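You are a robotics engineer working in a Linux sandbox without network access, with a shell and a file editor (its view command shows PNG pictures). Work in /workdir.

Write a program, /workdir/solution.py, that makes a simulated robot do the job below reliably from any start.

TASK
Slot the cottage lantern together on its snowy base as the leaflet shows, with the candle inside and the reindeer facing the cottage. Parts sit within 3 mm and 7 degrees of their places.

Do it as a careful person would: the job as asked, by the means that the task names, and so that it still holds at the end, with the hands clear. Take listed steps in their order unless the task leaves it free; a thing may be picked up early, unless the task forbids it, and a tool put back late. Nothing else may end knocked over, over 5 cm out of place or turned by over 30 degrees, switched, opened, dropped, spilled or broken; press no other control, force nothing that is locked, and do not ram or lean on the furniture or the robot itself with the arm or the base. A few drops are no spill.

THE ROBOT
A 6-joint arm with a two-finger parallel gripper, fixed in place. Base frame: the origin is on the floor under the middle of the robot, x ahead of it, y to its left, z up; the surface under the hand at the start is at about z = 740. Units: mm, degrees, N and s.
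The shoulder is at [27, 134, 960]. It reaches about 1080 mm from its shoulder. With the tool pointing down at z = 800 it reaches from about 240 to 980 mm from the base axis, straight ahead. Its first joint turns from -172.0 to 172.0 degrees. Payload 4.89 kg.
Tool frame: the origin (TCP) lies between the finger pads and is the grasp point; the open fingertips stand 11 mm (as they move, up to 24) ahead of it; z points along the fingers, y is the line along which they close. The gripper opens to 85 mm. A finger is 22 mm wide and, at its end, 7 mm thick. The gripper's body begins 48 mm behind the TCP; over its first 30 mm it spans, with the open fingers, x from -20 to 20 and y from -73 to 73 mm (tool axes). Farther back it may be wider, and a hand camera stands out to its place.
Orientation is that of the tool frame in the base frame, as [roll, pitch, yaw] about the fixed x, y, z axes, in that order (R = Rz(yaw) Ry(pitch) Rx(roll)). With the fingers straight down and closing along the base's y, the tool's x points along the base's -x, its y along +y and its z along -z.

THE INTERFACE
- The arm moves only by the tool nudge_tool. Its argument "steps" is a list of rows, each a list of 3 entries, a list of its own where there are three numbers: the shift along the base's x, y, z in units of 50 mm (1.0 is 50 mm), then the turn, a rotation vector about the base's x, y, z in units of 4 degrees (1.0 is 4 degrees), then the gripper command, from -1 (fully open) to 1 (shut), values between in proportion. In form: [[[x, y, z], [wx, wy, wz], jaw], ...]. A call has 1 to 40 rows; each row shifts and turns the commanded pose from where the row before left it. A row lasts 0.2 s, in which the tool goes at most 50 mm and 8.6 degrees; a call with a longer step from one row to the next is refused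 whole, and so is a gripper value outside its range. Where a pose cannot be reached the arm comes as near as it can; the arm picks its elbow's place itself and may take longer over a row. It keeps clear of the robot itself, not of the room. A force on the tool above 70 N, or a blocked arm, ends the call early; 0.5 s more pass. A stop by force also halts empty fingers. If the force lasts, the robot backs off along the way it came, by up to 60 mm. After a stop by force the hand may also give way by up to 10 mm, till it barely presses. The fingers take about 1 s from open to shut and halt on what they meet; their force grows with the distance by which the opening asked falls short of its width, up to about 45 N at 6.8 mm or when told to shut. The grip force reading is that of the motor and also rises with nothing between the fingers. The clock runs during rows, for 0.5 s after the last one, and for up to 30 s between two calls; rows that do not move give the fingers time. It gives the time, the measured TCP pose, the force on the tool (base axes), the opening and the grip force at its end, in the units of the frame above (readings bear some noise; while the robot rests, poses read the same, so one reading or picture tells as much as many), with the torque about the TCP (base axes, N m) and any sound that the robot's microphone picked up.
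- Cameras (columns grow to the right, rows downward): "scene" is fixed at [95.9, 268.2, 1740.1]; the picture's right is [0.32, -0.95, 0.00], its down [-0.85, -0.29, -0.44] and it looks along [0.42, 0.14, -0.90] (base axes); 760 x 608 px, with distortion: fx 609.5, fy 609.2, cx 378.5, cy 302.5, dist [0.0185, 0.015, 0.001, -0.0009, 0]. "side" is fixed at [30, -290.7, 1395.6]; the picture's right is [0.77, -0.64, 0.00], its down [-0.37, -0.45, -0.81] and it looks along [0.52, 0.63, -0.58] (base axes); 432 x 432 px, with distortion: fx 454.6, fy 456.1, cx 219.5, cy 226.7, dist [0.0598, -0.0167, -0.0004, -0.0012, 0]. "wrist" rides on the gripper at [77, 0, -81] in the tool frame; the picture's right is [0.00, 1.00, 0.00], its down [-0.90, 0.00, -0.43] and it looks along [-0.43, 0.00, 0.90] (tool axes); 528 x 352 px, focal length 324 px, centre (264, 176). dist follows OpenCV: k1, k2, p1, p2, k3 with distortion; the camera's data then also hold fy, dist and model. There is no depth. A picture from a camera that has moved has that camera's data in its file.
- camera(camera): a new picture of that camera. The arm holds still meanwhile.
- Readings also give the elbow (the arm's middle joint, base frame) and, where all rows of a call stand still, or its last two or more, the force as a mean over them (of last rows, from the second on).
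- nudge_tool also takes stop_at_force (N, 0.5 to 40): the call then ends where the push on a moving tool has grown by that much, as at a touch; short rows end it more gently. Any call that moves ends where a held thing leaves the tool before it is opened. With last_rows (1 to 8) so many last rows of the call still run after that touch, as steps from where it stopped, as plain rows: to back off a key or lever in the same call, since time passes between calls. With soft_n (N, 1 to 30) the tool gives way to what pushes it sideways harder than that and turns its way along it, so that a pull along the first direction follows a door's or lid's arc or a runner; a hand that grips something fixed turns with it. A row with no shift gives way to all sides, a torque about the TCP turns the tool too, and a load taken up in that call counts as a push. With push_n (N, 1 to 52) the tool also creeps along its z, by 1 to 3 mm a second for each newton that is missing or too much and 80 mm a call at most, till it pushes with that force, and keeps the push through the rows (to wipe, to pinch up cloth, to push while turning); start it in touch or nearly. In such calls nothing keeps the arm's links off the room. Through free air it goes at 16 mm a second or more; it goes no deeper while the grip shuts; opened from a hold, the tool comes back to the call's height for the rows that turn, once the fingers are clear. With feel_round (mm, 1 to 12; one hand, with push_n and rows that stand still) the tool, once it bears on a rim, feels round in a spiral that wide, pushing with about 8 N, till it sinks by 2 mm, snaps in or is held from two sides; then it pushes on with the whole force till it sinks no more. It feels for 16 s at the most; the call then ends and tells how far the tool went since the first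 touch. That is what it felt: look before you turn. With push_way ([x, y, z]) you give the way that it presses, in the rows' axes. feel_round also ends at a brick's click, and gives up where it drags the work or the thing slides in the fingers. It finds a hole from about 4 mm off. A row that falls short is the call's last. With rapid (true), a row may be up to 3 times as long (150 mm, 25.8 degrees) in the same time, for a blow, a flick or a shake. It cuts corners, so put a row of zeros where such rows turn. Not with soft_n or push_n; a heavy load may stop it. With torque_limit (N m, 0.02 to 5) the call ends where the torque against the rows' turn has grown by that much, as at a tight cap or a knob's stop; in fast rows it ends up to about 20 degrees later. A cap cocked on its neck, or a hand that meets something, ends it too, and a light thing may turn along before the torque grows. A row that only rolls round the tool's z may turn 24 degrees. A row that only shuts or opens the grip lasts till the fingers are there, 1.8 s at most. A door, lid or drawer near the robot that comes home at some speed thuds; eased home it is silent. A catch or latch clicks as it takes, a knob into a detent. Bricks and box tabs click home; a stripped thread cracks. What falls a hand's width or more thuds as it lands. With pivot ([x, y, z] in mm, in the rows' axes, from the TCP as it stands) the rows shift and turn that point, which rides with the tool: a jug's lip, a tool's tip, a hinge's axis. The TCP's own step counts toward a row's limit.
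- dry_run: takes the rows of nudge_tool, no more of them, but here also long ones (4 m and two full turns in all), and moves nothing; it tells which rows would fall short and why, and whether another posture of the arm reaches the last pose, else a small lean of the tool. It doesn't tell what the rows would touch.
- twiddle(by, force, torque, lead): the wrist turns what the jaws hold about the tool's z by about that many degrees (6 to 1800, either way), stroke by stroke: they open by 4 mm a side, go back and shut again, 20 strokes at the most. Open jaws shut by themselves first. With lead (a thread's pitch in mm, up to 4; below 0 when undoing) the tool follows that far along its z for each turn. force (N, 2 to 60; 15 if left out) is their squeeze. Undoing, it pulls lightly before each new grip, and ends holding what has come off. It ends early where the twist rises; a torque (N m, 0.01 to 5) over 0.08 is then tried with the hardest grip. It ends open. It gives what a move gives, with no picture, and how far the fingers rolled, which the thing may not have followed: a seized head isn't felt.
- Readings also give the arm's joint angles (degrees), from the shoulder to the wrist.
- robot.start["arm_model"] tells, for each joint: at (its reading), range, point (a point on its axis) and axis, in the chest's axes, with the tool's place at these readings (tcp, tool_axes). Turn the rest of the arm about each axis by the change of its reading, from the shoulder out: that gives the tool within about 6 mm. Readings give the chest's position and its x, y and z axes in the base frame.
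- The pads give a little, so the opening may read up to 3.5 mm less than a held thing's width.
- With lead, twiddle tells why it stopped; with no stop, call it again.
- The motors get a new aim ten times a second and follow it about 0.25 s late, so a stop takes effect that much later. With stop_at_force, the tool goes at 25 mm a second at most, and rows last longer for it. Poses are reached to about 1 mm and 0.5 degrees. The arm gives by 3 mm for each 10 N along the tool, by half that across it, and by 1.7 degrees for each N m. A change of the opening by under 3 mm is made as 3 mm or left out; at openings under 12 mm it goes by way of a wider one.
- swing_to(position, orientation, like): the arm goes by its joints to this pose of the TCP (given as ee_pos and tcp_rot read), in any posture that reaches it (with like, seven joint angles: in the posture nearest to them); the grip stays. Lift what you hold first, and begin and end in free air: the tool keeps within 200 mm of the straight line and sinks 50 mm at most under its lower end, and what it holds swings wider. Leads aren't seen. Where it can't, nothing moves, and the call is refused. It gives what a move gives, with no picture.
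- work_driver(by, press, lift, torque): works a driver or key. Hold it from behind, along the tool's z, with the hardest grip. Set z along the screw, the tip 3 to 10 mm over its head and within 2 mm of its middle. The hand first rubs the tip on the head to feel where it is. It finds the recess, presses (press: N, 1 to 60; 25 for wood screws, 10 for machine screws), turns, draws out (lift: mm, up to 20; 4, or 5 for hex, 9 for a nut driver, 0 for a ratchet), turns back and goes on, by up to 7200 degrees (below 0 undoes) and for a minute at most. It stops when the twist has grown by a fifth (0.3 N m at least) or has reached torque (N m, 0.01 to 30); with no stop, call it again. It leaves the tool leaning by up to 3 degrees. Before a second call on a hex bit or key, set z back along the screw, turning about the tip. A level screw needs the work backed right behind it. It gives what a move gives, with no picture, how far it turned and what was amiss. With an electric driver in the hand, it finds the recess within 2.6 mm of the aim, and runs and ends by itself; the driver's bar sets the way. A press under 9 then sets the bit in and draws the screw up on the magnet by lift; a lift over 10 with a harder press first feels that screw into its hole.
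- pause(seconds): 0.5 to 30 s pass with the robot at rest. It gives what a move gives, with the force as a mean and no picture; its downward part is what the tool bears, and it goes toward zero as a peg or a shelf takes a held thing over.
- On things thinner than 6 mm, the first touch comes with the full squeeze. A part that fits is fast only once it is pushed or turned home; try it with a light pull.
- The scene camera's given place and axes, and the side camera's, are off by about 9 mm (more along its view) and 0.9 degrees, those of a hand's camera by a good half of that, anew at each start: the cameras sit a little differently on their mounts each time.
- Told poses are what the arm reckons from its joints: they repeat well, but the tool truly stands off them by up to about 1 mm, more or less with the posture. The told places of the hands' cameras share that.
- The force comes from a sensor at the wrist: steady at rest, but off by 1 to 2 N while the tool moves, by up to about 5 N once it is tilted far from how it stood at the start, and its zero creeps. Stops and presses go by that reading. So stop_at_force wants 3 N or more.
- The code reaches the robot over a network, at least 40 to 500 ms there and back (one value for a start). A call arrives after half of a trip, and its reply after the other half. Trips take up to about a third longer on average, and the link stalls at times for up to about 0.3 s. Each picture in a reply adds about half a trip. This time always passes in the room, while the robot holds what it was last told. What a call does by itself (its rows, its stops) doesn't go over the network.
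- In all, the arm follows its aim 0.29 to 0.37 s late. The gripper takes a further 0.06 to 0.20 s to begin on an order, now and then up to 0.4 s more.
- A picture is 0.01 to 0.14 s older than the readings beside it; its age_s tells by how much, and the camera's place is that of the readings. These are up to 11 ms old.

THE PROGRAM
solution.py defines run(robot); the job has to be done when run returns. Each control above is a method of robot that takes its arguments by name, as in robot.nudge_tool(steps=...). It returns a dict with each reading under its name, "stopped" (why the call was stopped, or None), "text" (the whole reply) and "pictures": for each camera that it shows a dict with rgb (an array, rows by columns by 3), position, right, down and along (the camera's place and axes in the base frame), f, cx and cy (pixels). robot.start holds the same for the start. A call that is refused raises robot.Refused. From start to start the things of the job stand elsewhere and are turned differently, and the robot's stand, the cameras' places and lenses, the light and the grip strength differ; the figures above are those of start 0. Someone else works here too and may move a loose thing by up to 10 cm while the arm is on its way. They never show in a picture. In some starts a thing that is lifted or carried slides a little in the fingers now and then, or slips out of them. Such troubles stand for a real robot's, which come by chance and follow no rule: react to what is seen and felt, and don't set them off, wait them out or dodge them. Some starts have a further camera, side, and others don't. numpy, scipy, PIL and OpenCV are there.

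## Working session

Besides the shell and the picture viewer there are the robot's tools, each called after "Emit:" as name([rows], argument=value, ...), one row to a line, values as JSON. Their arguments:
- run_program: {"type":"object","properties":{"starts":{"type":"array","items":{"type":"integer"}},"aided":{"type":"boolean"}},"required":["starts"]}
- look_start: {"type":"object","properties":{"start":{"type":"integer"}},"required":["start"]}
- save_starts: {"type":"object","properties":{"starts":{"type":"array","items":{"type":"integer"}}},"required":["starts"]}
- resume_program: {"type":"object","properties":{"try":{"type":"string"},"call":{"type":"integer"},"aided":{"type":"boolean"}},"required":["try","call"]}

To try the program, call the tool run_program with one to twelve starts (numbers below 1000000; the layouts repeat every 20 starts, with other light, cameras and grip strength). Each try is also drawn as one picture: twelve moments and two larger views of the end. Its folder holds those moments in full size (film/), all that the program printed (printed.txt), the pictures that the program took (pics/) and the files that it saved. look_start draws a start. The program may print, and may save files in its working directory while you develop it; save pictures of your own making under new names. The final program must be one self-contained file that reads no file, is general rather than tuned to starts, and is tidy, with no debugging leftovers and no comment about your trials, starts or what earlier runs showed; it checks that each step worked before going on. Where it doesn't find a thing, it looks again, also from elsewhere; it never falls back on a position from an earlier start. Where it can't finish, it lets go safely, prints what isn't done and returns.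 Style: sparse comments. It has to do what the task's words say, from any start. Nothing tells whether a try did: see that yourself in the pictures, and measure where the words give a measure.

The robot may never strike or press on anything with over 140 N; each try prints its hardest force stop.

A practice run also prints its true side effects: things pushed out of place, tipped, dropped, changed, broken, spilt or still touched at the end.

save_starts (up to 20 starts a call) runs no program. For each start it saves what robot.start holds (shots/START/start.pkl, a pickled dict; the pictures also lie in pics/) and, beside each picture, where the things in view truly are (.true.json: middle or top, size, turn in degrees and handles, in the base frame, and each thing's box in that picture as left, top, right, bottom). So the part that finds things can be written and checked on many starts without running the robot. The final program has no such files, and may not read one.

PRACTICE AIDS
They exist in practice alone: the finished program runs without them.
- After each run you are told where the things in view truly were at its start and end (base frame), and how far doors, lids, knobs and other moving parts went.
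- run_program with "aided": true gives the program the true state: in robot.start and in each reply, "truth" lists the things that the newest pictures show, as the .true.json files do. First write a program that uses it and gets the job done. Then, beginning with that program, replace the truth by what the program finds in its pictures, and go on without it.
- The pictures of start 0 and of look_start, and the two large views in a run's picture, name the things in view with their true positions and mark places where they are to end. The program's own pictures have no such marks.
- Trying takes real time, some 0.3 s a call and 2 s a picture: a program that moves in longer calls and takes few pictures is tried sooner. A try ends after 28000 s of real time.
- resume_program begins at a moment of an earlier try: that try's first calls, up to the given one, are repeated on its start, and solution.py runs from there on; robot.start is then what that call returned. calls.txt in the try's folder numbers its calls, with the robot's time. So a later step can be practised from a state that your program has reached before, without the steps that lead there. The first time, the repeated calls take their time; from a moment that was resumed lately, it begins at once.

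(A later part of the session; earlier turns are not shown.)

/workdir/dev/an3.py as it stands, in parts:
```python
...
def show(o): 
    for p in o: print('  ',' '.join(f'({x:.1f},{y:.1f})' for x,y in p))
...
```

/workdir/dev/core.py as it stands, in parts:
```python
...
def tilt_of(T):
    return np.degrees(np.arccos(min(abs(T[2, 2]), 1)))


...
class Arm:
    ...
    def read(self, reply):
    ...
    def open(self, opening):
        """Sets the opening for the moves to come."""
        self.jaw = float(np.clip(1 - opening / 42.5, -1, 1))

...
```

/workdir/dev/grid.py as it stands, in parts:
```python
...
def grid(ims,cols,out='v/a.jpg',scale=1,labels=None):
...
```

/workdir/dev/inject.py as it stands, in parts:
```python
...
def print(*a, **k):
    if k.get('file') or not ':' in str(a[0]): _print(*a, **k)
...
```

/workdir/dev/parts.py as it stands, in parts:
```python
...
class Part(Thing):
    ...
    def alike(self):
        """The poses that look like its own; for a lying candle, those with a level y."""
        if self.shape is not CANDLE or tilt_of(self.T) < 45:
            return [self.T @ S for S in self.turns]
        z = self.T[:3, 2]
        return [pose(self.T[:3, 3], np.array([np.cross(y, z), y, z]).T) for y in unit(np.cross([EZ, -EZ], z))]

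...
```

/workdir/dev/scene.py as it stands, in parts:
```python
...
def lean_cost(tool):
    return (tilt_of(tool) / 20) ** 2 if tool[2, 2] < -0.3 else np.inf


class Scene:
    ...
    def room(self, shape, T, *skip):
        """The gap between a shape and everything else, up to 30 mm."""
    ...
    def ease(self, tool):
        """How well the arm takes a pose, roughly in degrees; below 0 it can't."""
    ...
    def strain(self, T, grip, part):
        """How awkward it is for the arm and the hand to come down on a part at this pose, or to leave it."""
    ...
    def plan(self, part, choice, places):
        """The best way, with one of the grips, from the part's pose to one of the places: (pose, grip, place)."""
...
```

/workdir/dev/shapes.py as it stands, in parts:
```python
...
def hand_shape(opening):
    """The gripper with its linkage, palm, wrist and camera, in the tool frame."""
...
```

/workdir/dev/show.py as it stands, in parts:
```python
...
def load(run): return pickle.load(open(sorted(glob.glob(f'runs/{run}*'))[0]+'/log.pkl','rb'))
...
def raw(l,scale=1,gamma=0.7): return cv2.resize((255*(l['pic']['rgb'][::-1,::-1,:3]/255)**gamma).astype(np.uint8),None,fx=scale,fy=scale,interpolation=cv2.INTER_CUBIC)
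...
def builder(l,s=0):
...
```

```bash
cd /workdir; cat dev/finding.py dev/dbg.py dev/inject.py dev/env.py dev/show.py dev/cover.py dev/lg.sh dev/build.sh; ls runs | tail -40; cat /tmp/sub.py
```

```text
# ---------------------------------------------------------------- finding

CELL = 3.0
GRID = np.dstack(np.meshgrid(np.arange(150, 1200, CELL), np.arange(-600, 1050, CELL), indexing="ij"))


def laid_flat(view, image, z):
    """A picture as a map of the plane at this height."""
    return sample(np.float32(image), view.project(np.dstack([GRID, np.full(GRID.shape[:2], z)])))


def mean_map(views, images, masks, z):
    """The mean of the pictures where their masks hold; 0 where none does."""
    weights = [laid_flat(v, m, z) > 0.99 for v, m in zip(views, masks)]
    return np.float32(sum(laid_flat(v, i, z) * w for v, i, w in zip(views, images, weights)) / np.maximum(sum(weights), 1))


def peaks(scores, size, keep):
    found = np.flatnonzero(scores == cv2.dilate(scores, np.ones((size, size))))
    return [(scores.flat[i], GRID.reshape(-1, 2)[i]) for i in found[np.argsort(-scores.flat[found])[:keep]]]


def tones(view):
    """Two measures of hue, and the brightness, all as logarithms."""
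    r, g, b = np.log(cv2.GaussianBlur(view.rgb, (0, 0), 1.0) + 12).transpose(2, 0, 1)
    return np.dstack([r - b, 2 * g - r - b, g])


class Table:
    """The table's height, its hue (the commonest one in a survey) and the outline of what has that hue."""

    def __init__(self, views, z):
        self.z = z
        hues = np.vstack([tones(v)[~v.covered([])][::7, :2] for v in views])
        counts, *bins = np.histogram2d(*hues.T, 100, [(-1, 1)] * 2)
        i, j = np.unravel_index(ndimage.gaussian_filter(counts, 1.5).argmax(), counts.shape)
        self.hue = np.array([bins[0][i], bins[1][j]]) + 0.01
        labels = ndimage.label(ndimage.binary_opening(self.filled(views, z) < -0.3, np.ones((13, 13))))[0]
        sizes = np.bincount(labels.ravel())
        sizes[0] = 0
        self.outline = cv2.convexHull(np.float32(GRID[sizes[labels] > 0.2 * sizes.max()]))[:, 0]
        cells = np.int32((self.outline - GRID[0, 0]) / CELL)[:, ::-1].copy()
        self.inside = CELL * ndimage.distance_transform_edt(cv2.fillConvexPoly(np.zeros(labels.shape), cells, 1))

    def filled(self, views, z):
        """A map that is -1 on the bare table, 1 on other things and 0 where nothing was seen."""
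        images = [np.clip((np.abs(tones(v)[..., :2] - self.hue).max(2) - 0.12) / 0.04, -1, 1) for v in views]
        return mean_map(views, images, [~v.covered([]) for v in views], z)

    def scan(self, shape, height, views, yaws, keep):
        """Level poses of a thing whose outline, at this height, stands out best from the table."""
        z = self.z + height
        filled = self.filled(views, z) * (self.inside > 0)
        footprint = np.array(box(0, 15, 420, 30) if shape is LEAFLET else shape.solids[0].loops[0])
        half, found = int(np.linalg.norm(footprint, axis=1).max() / CELL) + 8, []
        for yaw in yaws:
            cells = (footprint @ rot(EZ * yaw)[:2, :2].T / CELL + half)[:, ::-1]
            inside = cv2.fillPoly(np.zeros((2 * half + 1,) * 2, np.float32), [np.int32(np.round(cells * 16))], 1, shift=4)
            scores = cv2.filter2D(filled, -1, inside - 0.9 * cv2.GaussianBlur(inside, (0, 0), 3), borderType=cv2.BORDER_CONSTANT)
            found += [(score, pose((*p, z), rot(EZ * yaw))) for score, p in peaks(scores, 9, 4)]
        best = []
        for _, T in sorted(found, key=lambda f: -f[0]):
            if len(best) < keep and not any(np.linalg.norm((T - S)[:3, 3]) < 15 and abs(wrap(yaw_of(T) - yaw_of(S))) < 9 for S in best):
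                best.append(T)
        return best

    def strange(self, view, surfaces, things):
        """The pixels that differ from the surface they should show, and those that could be judged."""
        tone = tones(view)
        odd, judged = np.zeros((2, *tone.shape[:2]), bool)
        for slabs in [[]] + surfaces:
            outlines = [apply(s.T, s.shape.solids[0].corners() * (1, 1, 0)) for s in slabs]
            area = view.mask(outlines or [divided(np.insert(self.outline, 2, self.z, 1), 10)], -4)
            area &= ~view.covered([(t.shape, t.T) for t in things if t not in slabs])
            if area.sum() > 400:
                d = tone - np.median(tone[area], axis=0)
                odd |= area & ((np.abs(d[..., :2]) > 0.17).any(2) | (d[..., 2] < -0.7))
                judged |= area
        return ndimage.binary_opening(odd, np.ones((3, 3))), judged

    def spots(self, views, surfaces, things):
        """Places where something unknown lies, the plainest first."""
        share = mean_map(views, *zip(*(self.strange(v, surfaces, things) for v in views)), self.z + 18)
        share = cv2.GaussianBlur(share * np.float32(np.clip(self.inside / 40 - 0.5, 0, 1)), (0, 0), 22 / CELL)
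        return [np.r_[p, self.z + 8] for s, p in peaks(share, 21, 12) if s > 0.015]


def directions(step):
    n = int(41253 / step ** 2)
    z = 1 - (2 * np.arange(n) + 1) / n
    return np.array([heading(137.508 * k) for k in range(n)]) * np.sqrt(1 - z ** 2)[:, None] + z[:, None] * EZ


def unexplained(view, things):
    """The pixels that show neither the hand nor an edge of these things."""
    free = np.float32(~view.covered([], 2))
    for shape, T in things:
        P, n = view.edges(shape, T, things)
        half = 0.6 * shape.solids[0].spacing * view.f / np.linalg.norm(apply(T, P) - view.cam[:3, 3], axis=1, keepdims=True)
        uv, along = view.project(apply(T, P)), half * n[:, ::-1] * [1, -1]
        cv2.polylines(free, list(np.int32(np.round(np.stack([uv - along, uv + along], 1)))), False, 0, 3)
    return free


def tumbled(shape, spot, view, others, keep):
    """Likely poses of a part that rests near the spot in any attitude, from the edges in one picture."""
    eye, mid = view.cam[:3, 3], spot + 18 * EZ
    way, distance = unit(mid - eye), np.linalg.norm(mid - eye)
    axes = rot(swing_of(way, view.cam[:3, 2])) @ view.cam[:3, :3]
    cell, reach = 2.0, 20
    half = int(1.5 * shape.radius / cell) + reach + 2
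    plane = mid + cell * (np.dstack(np.mgrid[-half:half + 1, -half:half + 1])[..., ::-1] @ axes[:, :2].T)
    uv = view.project(plane)
    free = cv2.erode(sample(unexplained(view, others), uv), np.ones((2, 2)))[..., None]
    field = edge_field(sample(cv2.GaussianBlur(view.rgb, (0, 0), 1.0), uv), 0.3) * free
    field = (cv2.GaussianBlur(field, (0, 0), 1.0) - cv2.GaussianBlur(field, (0, 0), 4)) * free
    maps = np.array([field @ np.float32(heading(30 * k)[:2]) for k in range(12)])
    windows = np.lib.stride_tricks.sliding_window_view(maps, (2 * reach + 1,) * 2, (1, 2))
    spins = np.array([rot(EZ * a) for a in range(0, 360, 5)])
    hull, found = np.vstack([s.corners() for s in shape.bulk]) - shape.middle, []
    for d in directions(9):
        R = rot(swing_of(EZ, d))
        e = shape.shown(shape.middle - distance * d)
        e = e[np.unique(np.round(e[:, :3] @ R.T / 3) @ [1, 1000, 0], return_index=True)[1]]
        weight = np.sqrt(len(e))
        e = e[np.linspace(0, len(e) - 1, 90).astype(int)]
        Q, along = (e[:, :3] - shape.middle) @ R.T, e[:, 3:6] @ R.T
        for k, S in enumerate(spins):
            turn = axes @ S @ R
            depth = (spot[2] - (hull @ turn[2]).min() - eye[2]) / way[2]
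            at = (Q @ S.T)[:, :2] * (distance / cell / np.maximum(depth + Q[:, 2:], distance / 1.5))
            col, row = np.round(at).astype(int).T + half - reach
            kind = np.round(np.arctan2(along[:, 1], along[:, 0]) * 12 / np.pi + k / 3 + 6).astype(int) % 12
            scores = windows[kind, row, col].sum(0)
            i, j = np.unravel_index(scores.argmax(), scores.shape)
            found.append((weight * scores[i, j], turn, depth, plane[half - reach + i, half - reach + j] - eye))
    best = []
    for _, turn, depth, ray in sorted(found, key=lambda f: -f[0])[:20 * keep]:
        turn = rot(swing_of(unit(ray), way)) @ turn
        T = pose(eye + depth * unit(ray) - turn @ shape.middle, turn)
        if all(np.abs(shape.distance(S, apply(T, shape.points[::7]))).max() > 6 for S in best):
            best.append(T)
            if len(best) == keep:
                break
    return best


def find_at(shape, spot, views, others, gap):
    """The best match of a part near the spot. gap tells how far a pose floats or is sunk into things."""
    def ranked(matches):
        return sorted(matches, key=lambda m: -m.worth)

    sigma, rough = np.array([20] * 5 + [0.1 if shape is CANDLE else 20]), []
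    for view in views:
        singles = (fit(shape, T, [view], sigma / 4, others, (4, 2.5, 1.5)) for T in tumbled(shape, spot, view, others, 40))
        for single in ranked(singles)[:6]:
            ray = unit(apply(single.T, shape.middle) - view.cam[:3, 3])
            rough += ranked(fit(shape, shifted(single.T, d * ray), views, sigma, others, (7, 3)) for d in (-20, -10, 0, 10, 20))[:1]
    fine = (fit(shape, m.T, views, sigma, others, (4, 3, 2, 1.5, 1.5)) for m in ranked(rough)[:8])
    return next((m for m in ranked(fine) if abs(gap(m.T)) < 5), Match(None))
import pickle, time, sys
np.set_printoptions(precision=1, suppress=True, linewidth=200)
LOG = []
CAM0 = pose([77,0,-81.3],np.array([[0,1,0],[-0.9022,0,-0.4314],[-0.4314,0,0.9022]]).T)
OUT = open('log.txt', 'w') if __name__ != '__main__' else None
def say(*a, **k): print(*a, flush=True, file=OUT, **k)
def record(job, reply, view):
    pic = dict(reply['pictures']['wrist']); f = sys._getframe(2); names = []
    while f and len(names) < 6: names.append(f.f_code.co_name); f = f.f_back
    tag = [n for n in names if not n.startswith(('watch', '<'))][0]
    LOG.append(dict(tag=tag, pic=pic, T=view.tool.copy(), lens=job.lens.copy(), armT=job.arm.T.copy(), width=job.arm.width, truth=reply.get('truth'), mount=job.mount.copy(), table=job.scene.table,
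                    things={t.name: None if t.T is None else t.T.copy() for t in job.scene.things}, placed=[p.name for p in job.scene.parts if p.placed], held=job.held if job.load else None,
                    load=job.load.name if job.load else None, G=job.grip.G if job.load else None, clock=job.arm.reply['clock']))
    say('#%d %.0fs' % (len(LOG) - 1, reply.get('clock') or job.arm.reply['clock']), end=' ')
def err(part):
    n = part.name; key = n.split()[-1] if 'roof' not in n and 'gable' not in n and 'fir' not in n else n
    tr = sorted([t for t in LOG[-1]['truth'] or [] if key in t['name']], key=lambda t: np.linalg.norm(t['centre'] - part.centre))
    return ('err', part.centre - tr[0]['centre'], tr[0]['tilt']) if tr else ''
def finish(job):
    pickle.dump(LOG, open('log.pkl', 'wb'))
    print('placed', sum(p.placed for p in job.scene.parts), 'clock', round(job.arm.reply['clock']))

import random
PATIENCE = 5
_put, _install = Builder.put, Builder.install
DONE = set()
def put(self, part, host, place):
    rnd = random.Random(str(self.robot.start['ee_pos']) + part.name + SEED)
    if part.name not in DONE and rnd.random() < CHANCE.get(part.name.split()[-1], 0.75):
        DONE.add(part.name)
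        high = pose((-15, 0, 70)) if part.is_roof else pose((0, 0, part.depth + 35))
        a, b = self.raised(self.arm.aim), self.raised(self.aim_at(self.scene.base.T @ place @ high))
        path = self.arm.path(a, [b], 15, 4); k = int(rnd.uniform(0.1, 1) * (len(path) - 1))
        self.arm.move(a); self.arm.move(path[k]); least, self.arm.least = self.arm.least, None
        self.arm.open(self.grip.width + 15); self.arm.move(path[min(k + 3, len(path) - 1)], step=15)
        say('INJECT', part.name, k, len(path)); self.arm.least = least; self.arm.grip(0)
    return _put(self, part, host, place)
def install(self, part):
    lost = {p.name for p in self.scene.parts[:self.scene.parts.index(part)] if not p.placed}
    if ('wall' in part.name or part.is_roof) and lost & {'door gable', 'window gable'} or 'pointed' in part.name and 'tabbed fir half' in lost: return
    try: _install(self, part)
    except Trouble as e:
        print('FAILED', part.name); say('FAILED', part.name)
        if self.load: raise
Builder.put, Builder.install = put, install
_disturbed = Builder.disturbed
Builder.disturbed = lambda self: _disturbed(self) if all(p.placed for p in self.scene.parts) else []
_print = print
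def print(*a, **k):
    if k.get('file') or not ':' in str(a[0]): _print(*a, **k)
SEED = 'c'
CHANCE = {'candle': 0.8}
import os,sys,glob,time,json
sys.path.insert(0,'/workdir/dev')
from grid import grid
for _f in ['core','shapes','vision','finding','parts','scene','job','dbg']:
    if os.path.exists(f'/workdir/dev/{_f}.py'): exec(compile(open(f'/workdir/dev/{_f}.py').read(),_f+'.py','exec'))
def draw(view,items,others=(),scale=2,crop=None,colors=None,gamma=0.7):
    im=cv2.resize((255*(view.rgb/255)**gamma).astype(np.uint8),None,fx=scale,fy=scale,interpolation=cv2.INTER_CUBIC); allp=[]
    for k,(sh,T) in enumerate(items):
        P,n=view.edges(sh,T,list(others)+[it for it in items if it[1] is not T])
        if not len(P): continue
        uv=view.project(apply(T,P)); q,ok=view.nearest_edge(uv,n,1.5); good=ok&(np.linalg.norm(q-uv,axis=1)<0.9); allp.append(uv)
        for p,g in zip((uv+.5)*scale-.5,good): cv2.circle(im,(int(round(p[0])),int(round(p[1]))),1 if scale>2 else 0 if scale<2 else 1,(0,255,0) if g else (0,80,255),-1)
    if crop and allp:
        c=((np.vstack(allp).min(0)+np.vstack(allp).max(0))/2*scale).astype(int); w,h=crop
        x=int(np.clip(c[0]-w//2,0,im.shape[1]-w)); y=int(np.clip(c[1]-h//2,0,im.shape[0]-h)); im=im[y:y+h,x:x+w]
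    return np.ascontiguousarray(im[::-1,::-1])
exec(open('/workdir/dev/env.py').read())
SH={t.name:t.shape for t in Scene(None).things}
def load(run): return pickle.load(open(sorted(glob.glob(f'runs/{run}*'))[0]+'/log.pkl','rb'))
def vw(l): return View(l['pic'],l.get('lens',CAM0),l['width'],l['mount'])
def items(l,names=None):
    d=dict(l['things'])
    if l['load']: d[l['load']]=l['T']@l['held']
    return [(SH[n],T) for n,T in d.items() if T is not None and (names is None or n in names)]
def raw(l,scale=1,gamma=0.7): return cv2.resize((255*(l['pic']['rgb'][::-1,::-1,:3]/255)**gamma).astype(np.uint8),None,fx=scale,fy=scale,interpolation=cv2.INTER_CUBIC)
if __name__=='__main__' and len(sys.argv)>2 and sys.argv[0].endswith('show.py'):
    L=load(sys.argv[1]); idx=eval(sys.argv[2]); mode=sys.argv[3] if len(sys.argv)>3 else 'raw'
    cols=2 if len(idx)<=6 else 3; sc=1.5 if cols==2 else 1
    grid([raw(L[i],sc) if mode=='raw' else cv2.resize(draw(vw(L[i]),items(L[i])),None,fx=sc/2,fy=sc/2,interpolation=cv2.INTER_AREA) for i in idx],cols,labels=[f"{i} {L[i]['tag']}" for i in idx])
def builder(l,s=0):
    class R: start=pickle.load(open(f'shots/{s}/start.pkl','rb'))
    j=Builder(R); j.scene.table=l['table']; j.mount[:]=l['mount']
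    for t in j.scene.things: t.T=l['things'][t.name]
    for p in j.scene.parts: p.placed=p.name in l['placed']
    j.scene.top=type('t',(),dict(outline=np.array([[290,-420],[1080,860]])))
    j.P={p.name:p for p in j.scene.parts}
    return j
exec(open('/workdir/dev/show.py').read())
def settle(j,p,T,rng):
    sc=j.scene; P0=p.shape.points[::3]-p.shape.middle; near=[t for t in sc.known(p,sc.leaflet) if np.linalg.norm(t.centre-apply(T,p.shape.middle))<t.shape.radius+90]
    def rest(R,c):
        P=P0@R.T+[c[0],c[1],0]; z=sc.table+135-P[:,2].min()
        for _ in range(60):
            Q=P+z*EZ; d=min([Q[:,2].min()-sc.table]+[t.shape.distance(t.T,Q).min() for t in near])
            if d<0.15: break
            z-=d
        return z
    R,c=T[:3,:3],apply(T,p.shape.middle); z=rest(R,c)
    for s in np.linspace(14,0.5,110):
        S=rot(np.r_[rng.normal(0,s,2),0])@R; w=rest(S,c)
        if w<z: R,z=S,w
    return pose([c[0],c[1],z],R)@pose(-p.shape.middle)
def planned(j,p):
    sc=j.scene
    plan=sc.plan(p,p.spares if p.depth==TAB else p.holds,[sc.base.T@p.place@S for S in p.turns])
    if plan: return 'final',plan
    for a,(poses,slotted) in enumerate(sc.rests(p)):
        plan=poses and sc.plan(p,p.spares,poses)
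        if plan: return 'slot%d'%a if slotted else 'rest%d'%a,plan
    try: tool,way=sc.stroke(p,45); return 'push',None
    except Trouble: return 'none',None
if sys.argv[0].endswith('cover.py'):
  import collections; CASES=[]; tally=collections.Counter()
  for run in sys.argv[1:]:
    L=load(run); s=int(run.split('start')[1]); rng=np.random.default_rng(s)
    for n in ('door gable','window gable','left wall','right wall','tabbed fir half','pointed fir half','reindeer','left fence','right fence'):
        l=next(l for l in L if l['load']=='candle'); l['placed']=[]; j=builder(l,s%20); p=j.P[n]
        for q in j.scene.parts[:j.scene.parts.index(p)]: q.placed,q.T=True,j.scene.base.T@q.place
        a=p.centre; b=(j.scene.base.T@p.place)[:3,3]
        out=[]
        for k in range(4):
            c=a+rng.uniform(0,0.9)*(b-a)+rng.normal(0,25,3)
            p.T=settle(j,p,pose(c,rot(EZ*rng.uniform(0,360))@rot(EX*rng.choice([-90,90])))@pose(-p.shape.middle),rng); t0=time.time()
            kind,plan=planned(j,p); CASES.append((run,n,p.T,kind)); tally[n.split()[-1],kind]+=1
            out.append('%s t%d z%d%s %.0fs'%(kind,tilt_of(p.T),p.centre[2]-j.scene.table,' w%d %d/%d'%(plan[1].width,tilt_of(plan[0]@plan[1].G),tilt_of(plan[2]@plan[1].G)) if plan else '',time.time()-t0))
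        print(s,n,' | '.join(out),flush=True)
  print(sorted(tally.items()))
  pickle.dump(CASES,open('/tmp/cases_%s.pkl'%sys.argv[1],'wb'))
# lg.sh RUN 'part regex'
awk -v p="$2" '/^[a-z]+( [a-z]+)*$/{on=($0 ~ p)} on' runs/$1*/log.txt | grep -v '  rack\|base guess\|  close\|  base \| board [0-9]\|  alone\|  load' | sed -E 's/(#[0-9]+) [0-9]+s/\1/g; s/array//g; s/  +/ /g' | cut -c1-${3:-170}
cd /workdir/dev
cat core.py shapes.py vision.py finding.py parts.py scene.py job.py > ../solution.py
if [ "$1" = final ]; then grep -v '#D$' ../solution.py > /tmp/s.py; mv /tmp/s.py ../solution.py; else cat dbg.py $1 >> ../solution.py; fi
python3 -m py_compile ../solution.py && wc -l ../solution.py
009_start4
009_start5
009_start6
010_start5
011_start1
011_start4
011_start5
011_start6
012_start1
012_start10
012_start11
012_start12
012_start13
012_start2
012_start3
012_start4
012_start6
012_start7
012_start8
012_start9
013_start2
014_start1
014_start11
014_start8
014_start9
015_start11
015_start13
015_start3
015_start4
016_start11
016_start13
016_start3
016_start4
017_start4
018_start10
018_start14
018_start17
018_start2
018_start6
018_start7
def sub(f,a,b):
    f='/workdir/dev/'+f
    s=open(f).read(); assert s.count(a)==1,(f,a,s.count(a)); open(f,'w').write(s.replace(a,b))
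```

```bash
cd /workdir; head -c 5000 runs/018_start7/log.txt | cut -c1-220; echo ------; bash dev/lg.sh 012_start7 'candle' 200 | head -30
```

```text
#0 4s #1 7s #2 10s #3 13s #4 17s #5 20s #6 26s base guess [630.9 186.8 743.1  -0.7  -0.8 156.1] 18.7
#7 32s   close 1.0 400
#8 35s #9 39s #10 42s #11 48s #12 52s cal [np.float64(0.97), np.float64(1.0), np.float64(1.0), np.float64(0.99), np.float64(0.99)]
mount [ 1.2 -3.3 -9.8 -0.1 -0.5  0.3] base [624.9 182.  756.2   0.    0.  156.1]
  rack wall board [692.8 -93.4  91.7] [np.float64(0.32), np.float64(0.33), np.float64(0.23), np.float64(0.35)]
  rack wall board [692.8 -93.4 -88.3] [np.float64(0.23), np.float64(0.17), np.float64(0.24), np.float64(0.22)]
  rack wall board [691.5 545.3  98.1] [np.float64(0.21), np.float64(0.27), np.float64(0.3), np.float64(0.25)]
  rack wall board [691.5 545.3 -81.9] [np.float64(0.81), np.float64(0.85), np.float64(0.73), np.float64(0.84)]
  rack garden board [692.8 -93.4  91.7] [np.float64(0.31), np.float64(0.29), np.float64(0.34), np.float64(0.85), np.float64(0.84)]
  rack garden board [692.8 -93.4 -88.3] [np.float64(0.73), np.float64(0.68), np.float64(0.77), np.float64(0.86), np.float64(0.83)]
#13 66s #14 70s #15 73s   spot [651.  474.  748.2] candle 0.00/0 dormer roof 0.71/986 chimney roof 0.89/968
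  found chimney roof [649.4 471.8 759.4   0.2   0.1 -81.9] 0 ('err', array([ 0.4, -0.3,  0.9]), 0)
#16 110s #17 114s #18 118s   spot [618.  582.  748.2] candle 0.00/0 dormer roof 0.86/977
  found dormer roof [603.3 583.6 759.3   0.   -0.2  53.9] 0 ('err', array([0.2, 0.6, 0.8]), 0)
#19 156s #20 160s #21 164s   spot [ 852.  -168.   748.2] candle 0.93/322
  found candle [ 833.7 -172.6  758.1   66.1   71.6   68.7] 90 ('err', array([-0.3,  0.2,  0.3]), 90)

candle
#22 183s   sight 0.96 112 [ 0.4 -0.9  0.3 -0.8 -0.3  0. ]
  nudge [1. 0. 0.] 0 [51.2  0.3 -0.1] False
#23 200s   sight 1.0 112 [ 0.1  0.6 -1.9 -0.6 -1.3  0. ]
  nudge [1. 0. 0.] 0 [50.6 -0.6 -0.2] False
#24 218s   sight 0.97 111 [-0.1  0.4 -2.   0.1 -0.   0. ]
  nudge [1. 0. 0.] 0 [50.3 -0.3  0.6] False
#25 235s   sight 0.98 104 [-0.5  0.1 -1.3  0.7  0.7 -0. ]
  nudge [1. 0. 0.] 0 [23.7  0.1  1. ] False
#26 253s   sight 0.98 104 [-0.1 -0.3 -0.9  0.5 -0.1 -0. ]
  nudge [1. 0. 0.] 20 [19.9  0.2 -0.1] False
#27 272s   sight 1.0 102 [ 0.6  0.  -0.2  1.3 -0.1  0. ]
  nudge [1. 0. 0.] 20 [51.5  0.   0.6] False
#28 290s   sight 0.97 103 [ -3.1  -1.1 -16.5  -1.5  -4.3  -0. ]
  nudge [1. 0. 0.] 20 [46.5  0.1  1. ] False
#29 311s #30 315s #31 318s   spot [1056.  -168.   748.2] candle 0.98/284
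  found candle [1046.4 -174.6  758.6   62.2   73.3   56.5] 89 ('err', array([ 0.4, -0.2,  0.2]), 90)
#32 335s   sight 1.0 100 [ 0.4 -0.4  0.3  0.2  0.3  0. ]
  nudge [1. 0. 0.] 20 [21.  -0.1  0.6] False
#33 352s   sight 0.95 104 [ -1.1  -1.1 -14.7  -1.8  -0.5   0. ]
  nudge [1. 0. 0.] 20 [21.6  0.4  0.7] False
FAILED candle

door gable
#34 372s   sight 0.85 549 [ 0.3  0.3  0.8 -0.3 -0.1  0.1]
#35 379s   alone 0.89
  near [ 0.2 -0.4  0.6  0.1 -0.1 -0.3] tilt 0 grip 4 False [ 0.   0.  60.4]
  grip 3.5 force [0.1 0.5 0.2] err [ 0.3  1.   0.5  0.1 -0.  -0.1]
  out [ 0.  0. 16.]
INJECT door gable 23 61
TROUBLE door gable it slipped out of the fingers
#36 400s #37 404s #38 409s   spot [765.  483.  748.2] door gable 0.00/0
  spot [654.  411.  748.2] door gable 0.32/1169
  spot [730.6 358.2 748.2] door gable 0.28/1134
  spot [730.6 358.2 793.2] door gable 0.00/0
  spot [730.6 358.2 833.2] door gable 0.00/0
#39 443s #40 447s #41 453s #42 456s #43 460s #44 464s #45 467s base guess [625.2 182.2 754.7  -0.1  -0.1 156. ] 19.6
#46 473s   close 1.0 400
#47 478s #48 482s #49 487s   spot [510.  315.  748.2] door gable 0.86/1423
  found door gable [ 449.4  294.   790.  -119.5  -15.4 -119.7] 90 ('err', array([ 0.4,  0.4, -0. ]), 90)
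#50 507s   sight 0.91 511 [ 0.4  0.3 -0.2 -0.1  0.1  0.1]
#51 513s   alone 0.94
  near [-0.4 -0.3  0.3 -0.  -0.  -0. ] tilt 45 grip 4 False [ 8.8  0.  56.8]
  grip 3.8 force [-1.3  0.6  0.1] err [ 0.7  0.7 -0.5  0.2  0.   0. ]
  out [-0.  0. 16.]
#52 527s   base 1.0 74 [-0.4  1.   0.1  0.   0.   0.2]
#53 531s   base 1.0 242 [ 0.3 -0.5  0.3  0.  -0.  -0.2]
  seat (0, 0) [-0.1  0.2 20.3 -0.2 -0.  -0.2] -> [ 0.1  0.2  0.5 -0.2  0.2 -0.2] F [2.6 1.2 2.4] True
#54 546s   base 0.98 287 [-0.2 -0.1 -0.3  0.   0.   0.1]
  sight 0.87 552 [ 0.2  0.3  0.1  0.2 -0.1  0.1]

window gable
#55 551s   sight 0.82 571 [ 0.6  0.1  0.5 -0.4 -0.3 -0. ]
#56 560s   alone 0.81
  near [ 0.1 -0.1  0.3  0.2  0.  -0. ] tilt 30 grip 4 False [ 6.2  0.  58.7]
  grip 3.8 force [0.8 2.8 0. ] err [ 0.4  0.6  0.2  0.1 -0.4 -0.1]
  out [ 0.  0. 16.]
INJECT window gable 8 74
TROUBLE window gable it slipped out of the fingers
#57 579s #58 582s #59 586s   spot [762.  540.  748.2] window gable 0.83/1405
  found window gable [779.  554.1 763.4 -28.5 -62.4 115.7] 56 ('err', array([0.5, 0.2, 0.4]), 56)
#60 607s   sight 0.82 534 [ 0.   0.1  0.4  0.  -0.1 -0.2]
#61 611s   alone 0.83
  near [ 0.1 -0.2 -0.3  0.  -0.   0.1] tilt 6 grip 56.4 True [ 0.  17.3 83.4]
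  pinch False [0.8 1.1 0.4] [-0.7 -0.6 -2.8] [ 0.   0.  -2.2]
  grip 57.0 force [0.8 1.2 2.5] err [ 1.  -0.1  1.7  0.1 -0.3  
------
candle
#10 candle sight 0.49 122 [ 0.4 -1.2 6.7 0.5 0.4 0.4]
#11 above candle near 0.5 215 [-2.9 -0.5 -1.3 -0.7 3.9 0.9] tilts 30 60
 grip 35.5 force [1.4 0.7 0. ] err [ 0.3 0.1 0. -0. 0.1 0.1]
#12 gripped candle lift True None 35.5 [ 0.8 0.9 -0.8]
 true slide [-0.3 -0.7 -6. ]
 true slide [-0.7 -0.6 0.2]
 seat (0, 0) [ 0.4 -0.1 16.3 -0. 0.1 -0. ] -> [-0.1 -0.1 -0.5 -0. 0.1 -0. ] F [2. 3.1 0. ] stopped in row 19: t
 check 0.46 72 [ 1.3 -0.3 -0.2 1.8 0.4 0. ]
```

```bash
cd /workdir; cat > /tmp/a.py <<'E'
exec(open('/workdir/dev/show.py').read())
L=load('018_start7'); l=L[23]; l=L[22]
j=builder(l,7); sc=j.scene; p=j.P['candle']
print(p.T.round(2), p.centre)
places=[sc.base.T@p.place@S for S in p.turns]
for g in p.holds:
    if g.cost>0.1: continue
    out=[]
    for T in p.alike():
        tool=T@g.G
        if lean_cost(tool)<70:
            out.append((round(tilt_of(tool)), round(sc.ease(tool),1), round(sc.room(hand_shape(g.opening),tool,p),1), round(sc.strain(T,g,p),1)))
    print(round(tilt_of(g.G)), out, [ (round(sc.strain(T,g,p),1)) for T in places][:12])
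print(sc.plan(p,p.holds,places))
grid([raw(L[i],1.5) for i in (19,22)],2)
E
OMP_NUM_THREADS=1 python3 /tmp/a.py
```

```text
[[  -0.    -0.     1.   833.7]
 [   1.     0.1    0.  -172.6]
 [  -0.1    1.     0.   758.1]
 [   0.     0.     0.     1. ]] [ 859.7 -171.8  758.3]
0 [] [np.float64(0.2), inf, np.float64(0.2), np.float64(0.2), np.float64(0.2), np.float64(0.2), np.float64(0.2), np.float64(0.2), np.float64(0.2), np.float64(0.2), np.float64(0.2), np.float64(0.2)]
0 [] [np.float64(0.2), np.float64(0.2), np.float64(0.2), np.float64(0.2), np.float64(0.2), np.float64(0.2), np.float64(0.2), inf, np.float64(0.2), np.float64(0.2), np.float64(0.2), np.float64(0.2)]
15 [] [np.float64(5.2), inf, np.float64(5.2), np.float64(5.2), np.float64(5.2), np.float64(5.2), np.float64(5.2), np.float64(5.2), np.float64(5.2), np.float64(5.2), np.float64(5.2), np.float64(5.2)]
15 [] [np.float64(5.2), np.float64(5.2), np.float64(5.2), np.float64(5.2), np.float64(5.2), np.float64(5.2), np.float64(5.2), inf, np.float64(5.2), np.float64(5.2), np.float64(5.2), np.float64(5.2)]
30 [(60, -99.0, np.float64(-29.6), inf)] [inf, inf, inf, inf, inf, inf, inf, inf, inf, inf, inf, inf]
30 [(60, -99.0, np.float64(3.1), inf)] [inf, inf, inf, inf, inf, inf, inf, inf, inf, inf, inf, inf]
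45 [(45, -99.0, np.float64(2.7), inf)] [inf, inf, inf, inf, inf, inf, inf, inf, inf, inf, inf, inf]
45 [(45, -99.0, np.float64(3.1), inf)] [inf, inf, inf, inf, inf, inf, inf, inf, inf, inf, inf, inf]
50 [(40, -99.0, np.float64(3.2), inf)] [inf, inf, inf, inf, inf, inf, inf, inf, inf, inf, inf, inf]
50 [(40, -99.0, np.float64(3.2), inf)] [inf, inf, inf, inf, inf, inf, inf, inf, inf, inf, inf, inf]
55 [(35, -99.0, np.float64(3.4), inf)] [inf, inf, inf, inf, inf, inf, inf, inf, inf, inf, inf, inf]
55 [(35, -99.0, np.float64(3.4), inf)] [inf, inf, inf, inf, inf, inf, inf, inf, inf, inf, inf, inf]
60 [(30, -99.0, np.float64(3.7), inf)] [inf, inf, inf, inf, inf, inf, inf, inf, inf, inf, inf, inf]
60 [(30, -99.0, np.float64(3.7), inf)] [inf, inf, inf, inf, inf, inf, inf, inf, inf, inf, inf, inf]
None
```

View /workdir/v/a.jpg

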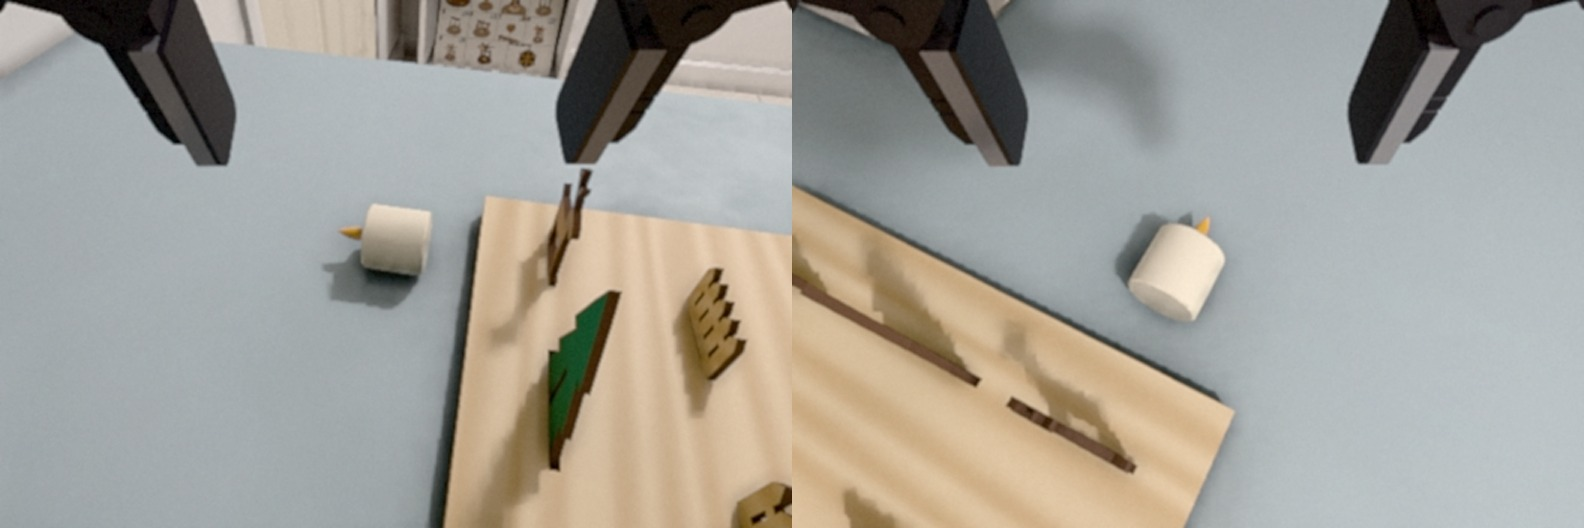

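```bash
cd /workdir; bash dev/lg.sh 018_start2 'right wall' 190 | head -60; python3 -c "
import json,glob
for s in range(20):
    for f in glob.glob(f'shots/{s}/pics/*scene.true.json'):
        d=json.load(open(f)); d=d if isinstance(d,list) else d.get('things',d)
        print(s,[(t.get('centre') or t.get('middle') or t.get('top'),t.get('tilt')) for t in d if 'candle' in t['name']])
"
```

```text
right wall
#62 sight 0.9 363 [-0.3 -0.1 0.1 -0. 0.1 0.2]
 near [ 0.1 0.1 0.4 0.5 0.1 -0. ] tilt 0 grip 4 False [ 0. 0. 54.4]
 grip 4.0 force [-0.1 0.6 0.9] err [-0.6 -0.7 -0.6 -0.1 0.1 -0.2]
 out [-0.1 -0. 16. ]
INJECT right wall 27 42
TROUBLE right wall it slipped out of the fingers
#64 #65 #66 spot [642. 450. 747.9] right wall 0.91/1191
 found right wall [640.2 483. 742.3 88.6 19.3 19. ] 90 ('err', ([-0.7, -0.6, 0.2]), 90)
#67 sight 0.91 468 [-0.5 0.9 0.2 0.2 0.2 -0.3]
 near [ 0.2 -0.3 -0.1 -0.1 -0.1 0.2] tilt 25 grip 58.6 True [-8. 21. 29.3]
 pinch False [ 0.8 -0.1 1.5] [-1. 0.2 -1.6] [ 0. 0. -2.2]
 grip 58.8 force [ 1.2 -0.7 3.5] err [ 1.7 0.4 0.7 0.1 -0. 0. ]
 out [ 0. -0.1 16. ]
 rest 4 True False
 rest 8 True (([587.7, 546.8, 785.9, -76.9, 64. , 77. ]), 65)
 seat (0, 0) [-20.6 0.2 -0.2 -0.1 0.1 0.2] -> [-11.6 0.6 -0.5 0.3 -0.1 -0.2] F [ 1.3 -1.8 1.4] True
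 seat (0, 4) [-28.4 4.1 -0.5 -0. -0.1 0.1] -> [-11.7 4.4 0.1 -0. -0.1 -0. ] F [ 1.5 -0.7 2.3] True
 seat (0, 0) [-28.2 -0.5 -0.1 -0.1 0.1 -0.3] -> [-1.8 -0.2 0. -0. -0.2 -0.6] F [ 0.6 -1.1 1.6] False
#74 sight 0.95 382 [ 0.1 1.4 -0.7 -0. -0.2 0.4]
 near [-1. 0.9 0.6 -0.1 -0.1 0.2] tilt 0 grip 4 False [22.4 0. 29.3]
 grip 4.0 force [1.7 0. 0.6] err [ 0.4 0.1 -1.7 -0.3 0.1 0.2]
 out [ 0.2 0. 16. ]
#76 rest 4 True False
 rest 8 True (([587.9, 546.9, 785.9, -61.4, -73.9, -61.5]), 0)
 seat (0, 0) [21.1 0.1 -0. -0.2 0.3 -0.1] -> [-1.2 0.1 0.3 -0.3 0.2 -0.1] F [-1. 0.3 5. ] False
#79 sight 0.92 389 [ 0. 1.6 -0.3 -0.1 -0.1 4.8]
 near [-0.5 0.9 0.4 0.2 0.2 -0.6] tilt 5 grip 4 False [22.4 0. 29.3]
 grip 4.0 force [1. 0.7 1.5] err [ 0.2 0.6 -1.1 0. -0.1 -0.1]
 out [ 1.2 0.2 16. ]
#81 rest 4 True False
 rest 8 True (([587.1, 546.5, 785.8, -61.5, -73.9, -61.5]), 0)
 seat (0, 0) [21.3 0.3 0.2 -0.3 0.3 -0.1] -> [-0.6 0.3 -0.1 -0.3 0.3 -0.1] F [-0.5 -0.4 8.6] False
#84 sight 0.92 382 [ 0. -0.3 -0.8 -0.3 0.1 1.6]
 near [-0.7 0.8 0.5 0.1 0. -0.2] tilt 2 grip 4 False [22.4 0. 29.3]
 grip 4.0 force [0.9 0.5 1.6] err [ 0.7 0.2 -0.1 -0. 0. -0. ]
 out [ 0.4 0.1 16. ]
#86 rest 4 True False
 rest 8 True (([586.9, 546.4, 785.8, -61.5, -73.9, -61.5]), 0)
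 seat (0, 0) [21.2 0.3 -0.7 -0.1 0.2 0.1] -> [-0.8 0.4 -0.7 -0.1 0.2 0. ] F [-1.2 -0.3 8.8] False
#89 sight 0.94 386 [ 0.2 -0.3 -0.7 -0.2 0.1 1.4]
 near [-0.9 1.1 0.6 0.2 0.2 -0.4] tilt 1 grip 4 False [22.4 0. 29.3]
 grip 4.0 force [0.1 0.3 1.9] err [-0.1 -0.1 -0.7 -0.2 -0. 0.2]
 out [ 0.3 0.1 16. ]
#91 rest 4 True False
 rest 8 True (([586.7, 546.4, 785.8, -61.5, -73.8, -61.6]), 0)
 seat (0, 0) [20.7 -0.1 0.2 -0.3 -0. -0.1] -> [-0.6 0.2 -0.2 -0.3 0.3 -0.1] F [-1.2 -1.6 8.7] False
#94 sight 0.92 391 [ 0.2 0.8 -0.7 -0.5 -0.1 3.7]
 near [-0.9 1.4 0.7 0.4 0.3 -0.5] tilt 4 grip 4 False [22.4 0. 29.3]
 grip 4.0 force [-0.5 0.6 1.7] err [-1.1 0.4 0.2 0.2 -0. -0. ]
 out [ 0.9 0.2 16. ]
#96 rest 4 True False
 rest 8 True (([586.6, 546.4, 785.8, -61.5, -73.9, -61.6]), 0)
 seat (0, 0) [21.5 0.1 0.6 -0.1 -0.2 -0.1] -> [-1.1 0.1 0.4 -0. 0.1 0. ] F [-1. -2. 9.6] False
#99 sight 0.94 381 [ 0. -1.2 -0.4 -0. 0.2 0. ]
 near [-0.9 0.9 0.5 -0.1 -0.1 0.1] tilt 0 grip 4 False [22.4 0. 29.3]
 grip 4.0 force [0.4 0.5 1.9] err [ 0.7 0.6 -0.3 -0.2 -0.1 -0.5]
 out [ 0. 0. 16.]
#101 rest 4 True False
 rest 8 True (([586.7, 546.3, 785.9, -61.5, -73.9, -61.6]), 0)
0 [([424.0, -18.0, 781.0], 0)]
1 [([764.0, -147.0, 758.0], 90)]
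2 [([711.0, -37.0, 758.0], 90)]
3 [([511.0, -101.0, 766.0], 0)]
4 [([363.0, 55.0, 766.0], 0)]
5 [([559.0, -89.0, 781.0], 0)]
6 [([549.0, -98.0, 781.0], 0)]
7 [([860.0, -172.0, 758.0], 90)]
8 [([735.0, -166.0, 781.0], 0)]
9 [([507.0, 19.0, 781.0], 0)]
10 [([647.0, -125.0, 781.0], 0)]
11 [([343.0, 16.0, 766.0], 0)]
12 [([441.0, -52.0, 781.0], 0)]
13 [([743.0, -212.0, 766.0], 0)]
14 [([593.0, -86.0, 781.0], 0)]
15 [([683.0, -123.0, 766.0], 0)]
16 [([515.0, -179.0, 781.0], 0)]
17 [([532.0, -70.0, 781.0], 0)]
18 [([705.0, -114.0, 758.0], 90)]
19 [([407.0, -39.0, 766.0], 0)]
```

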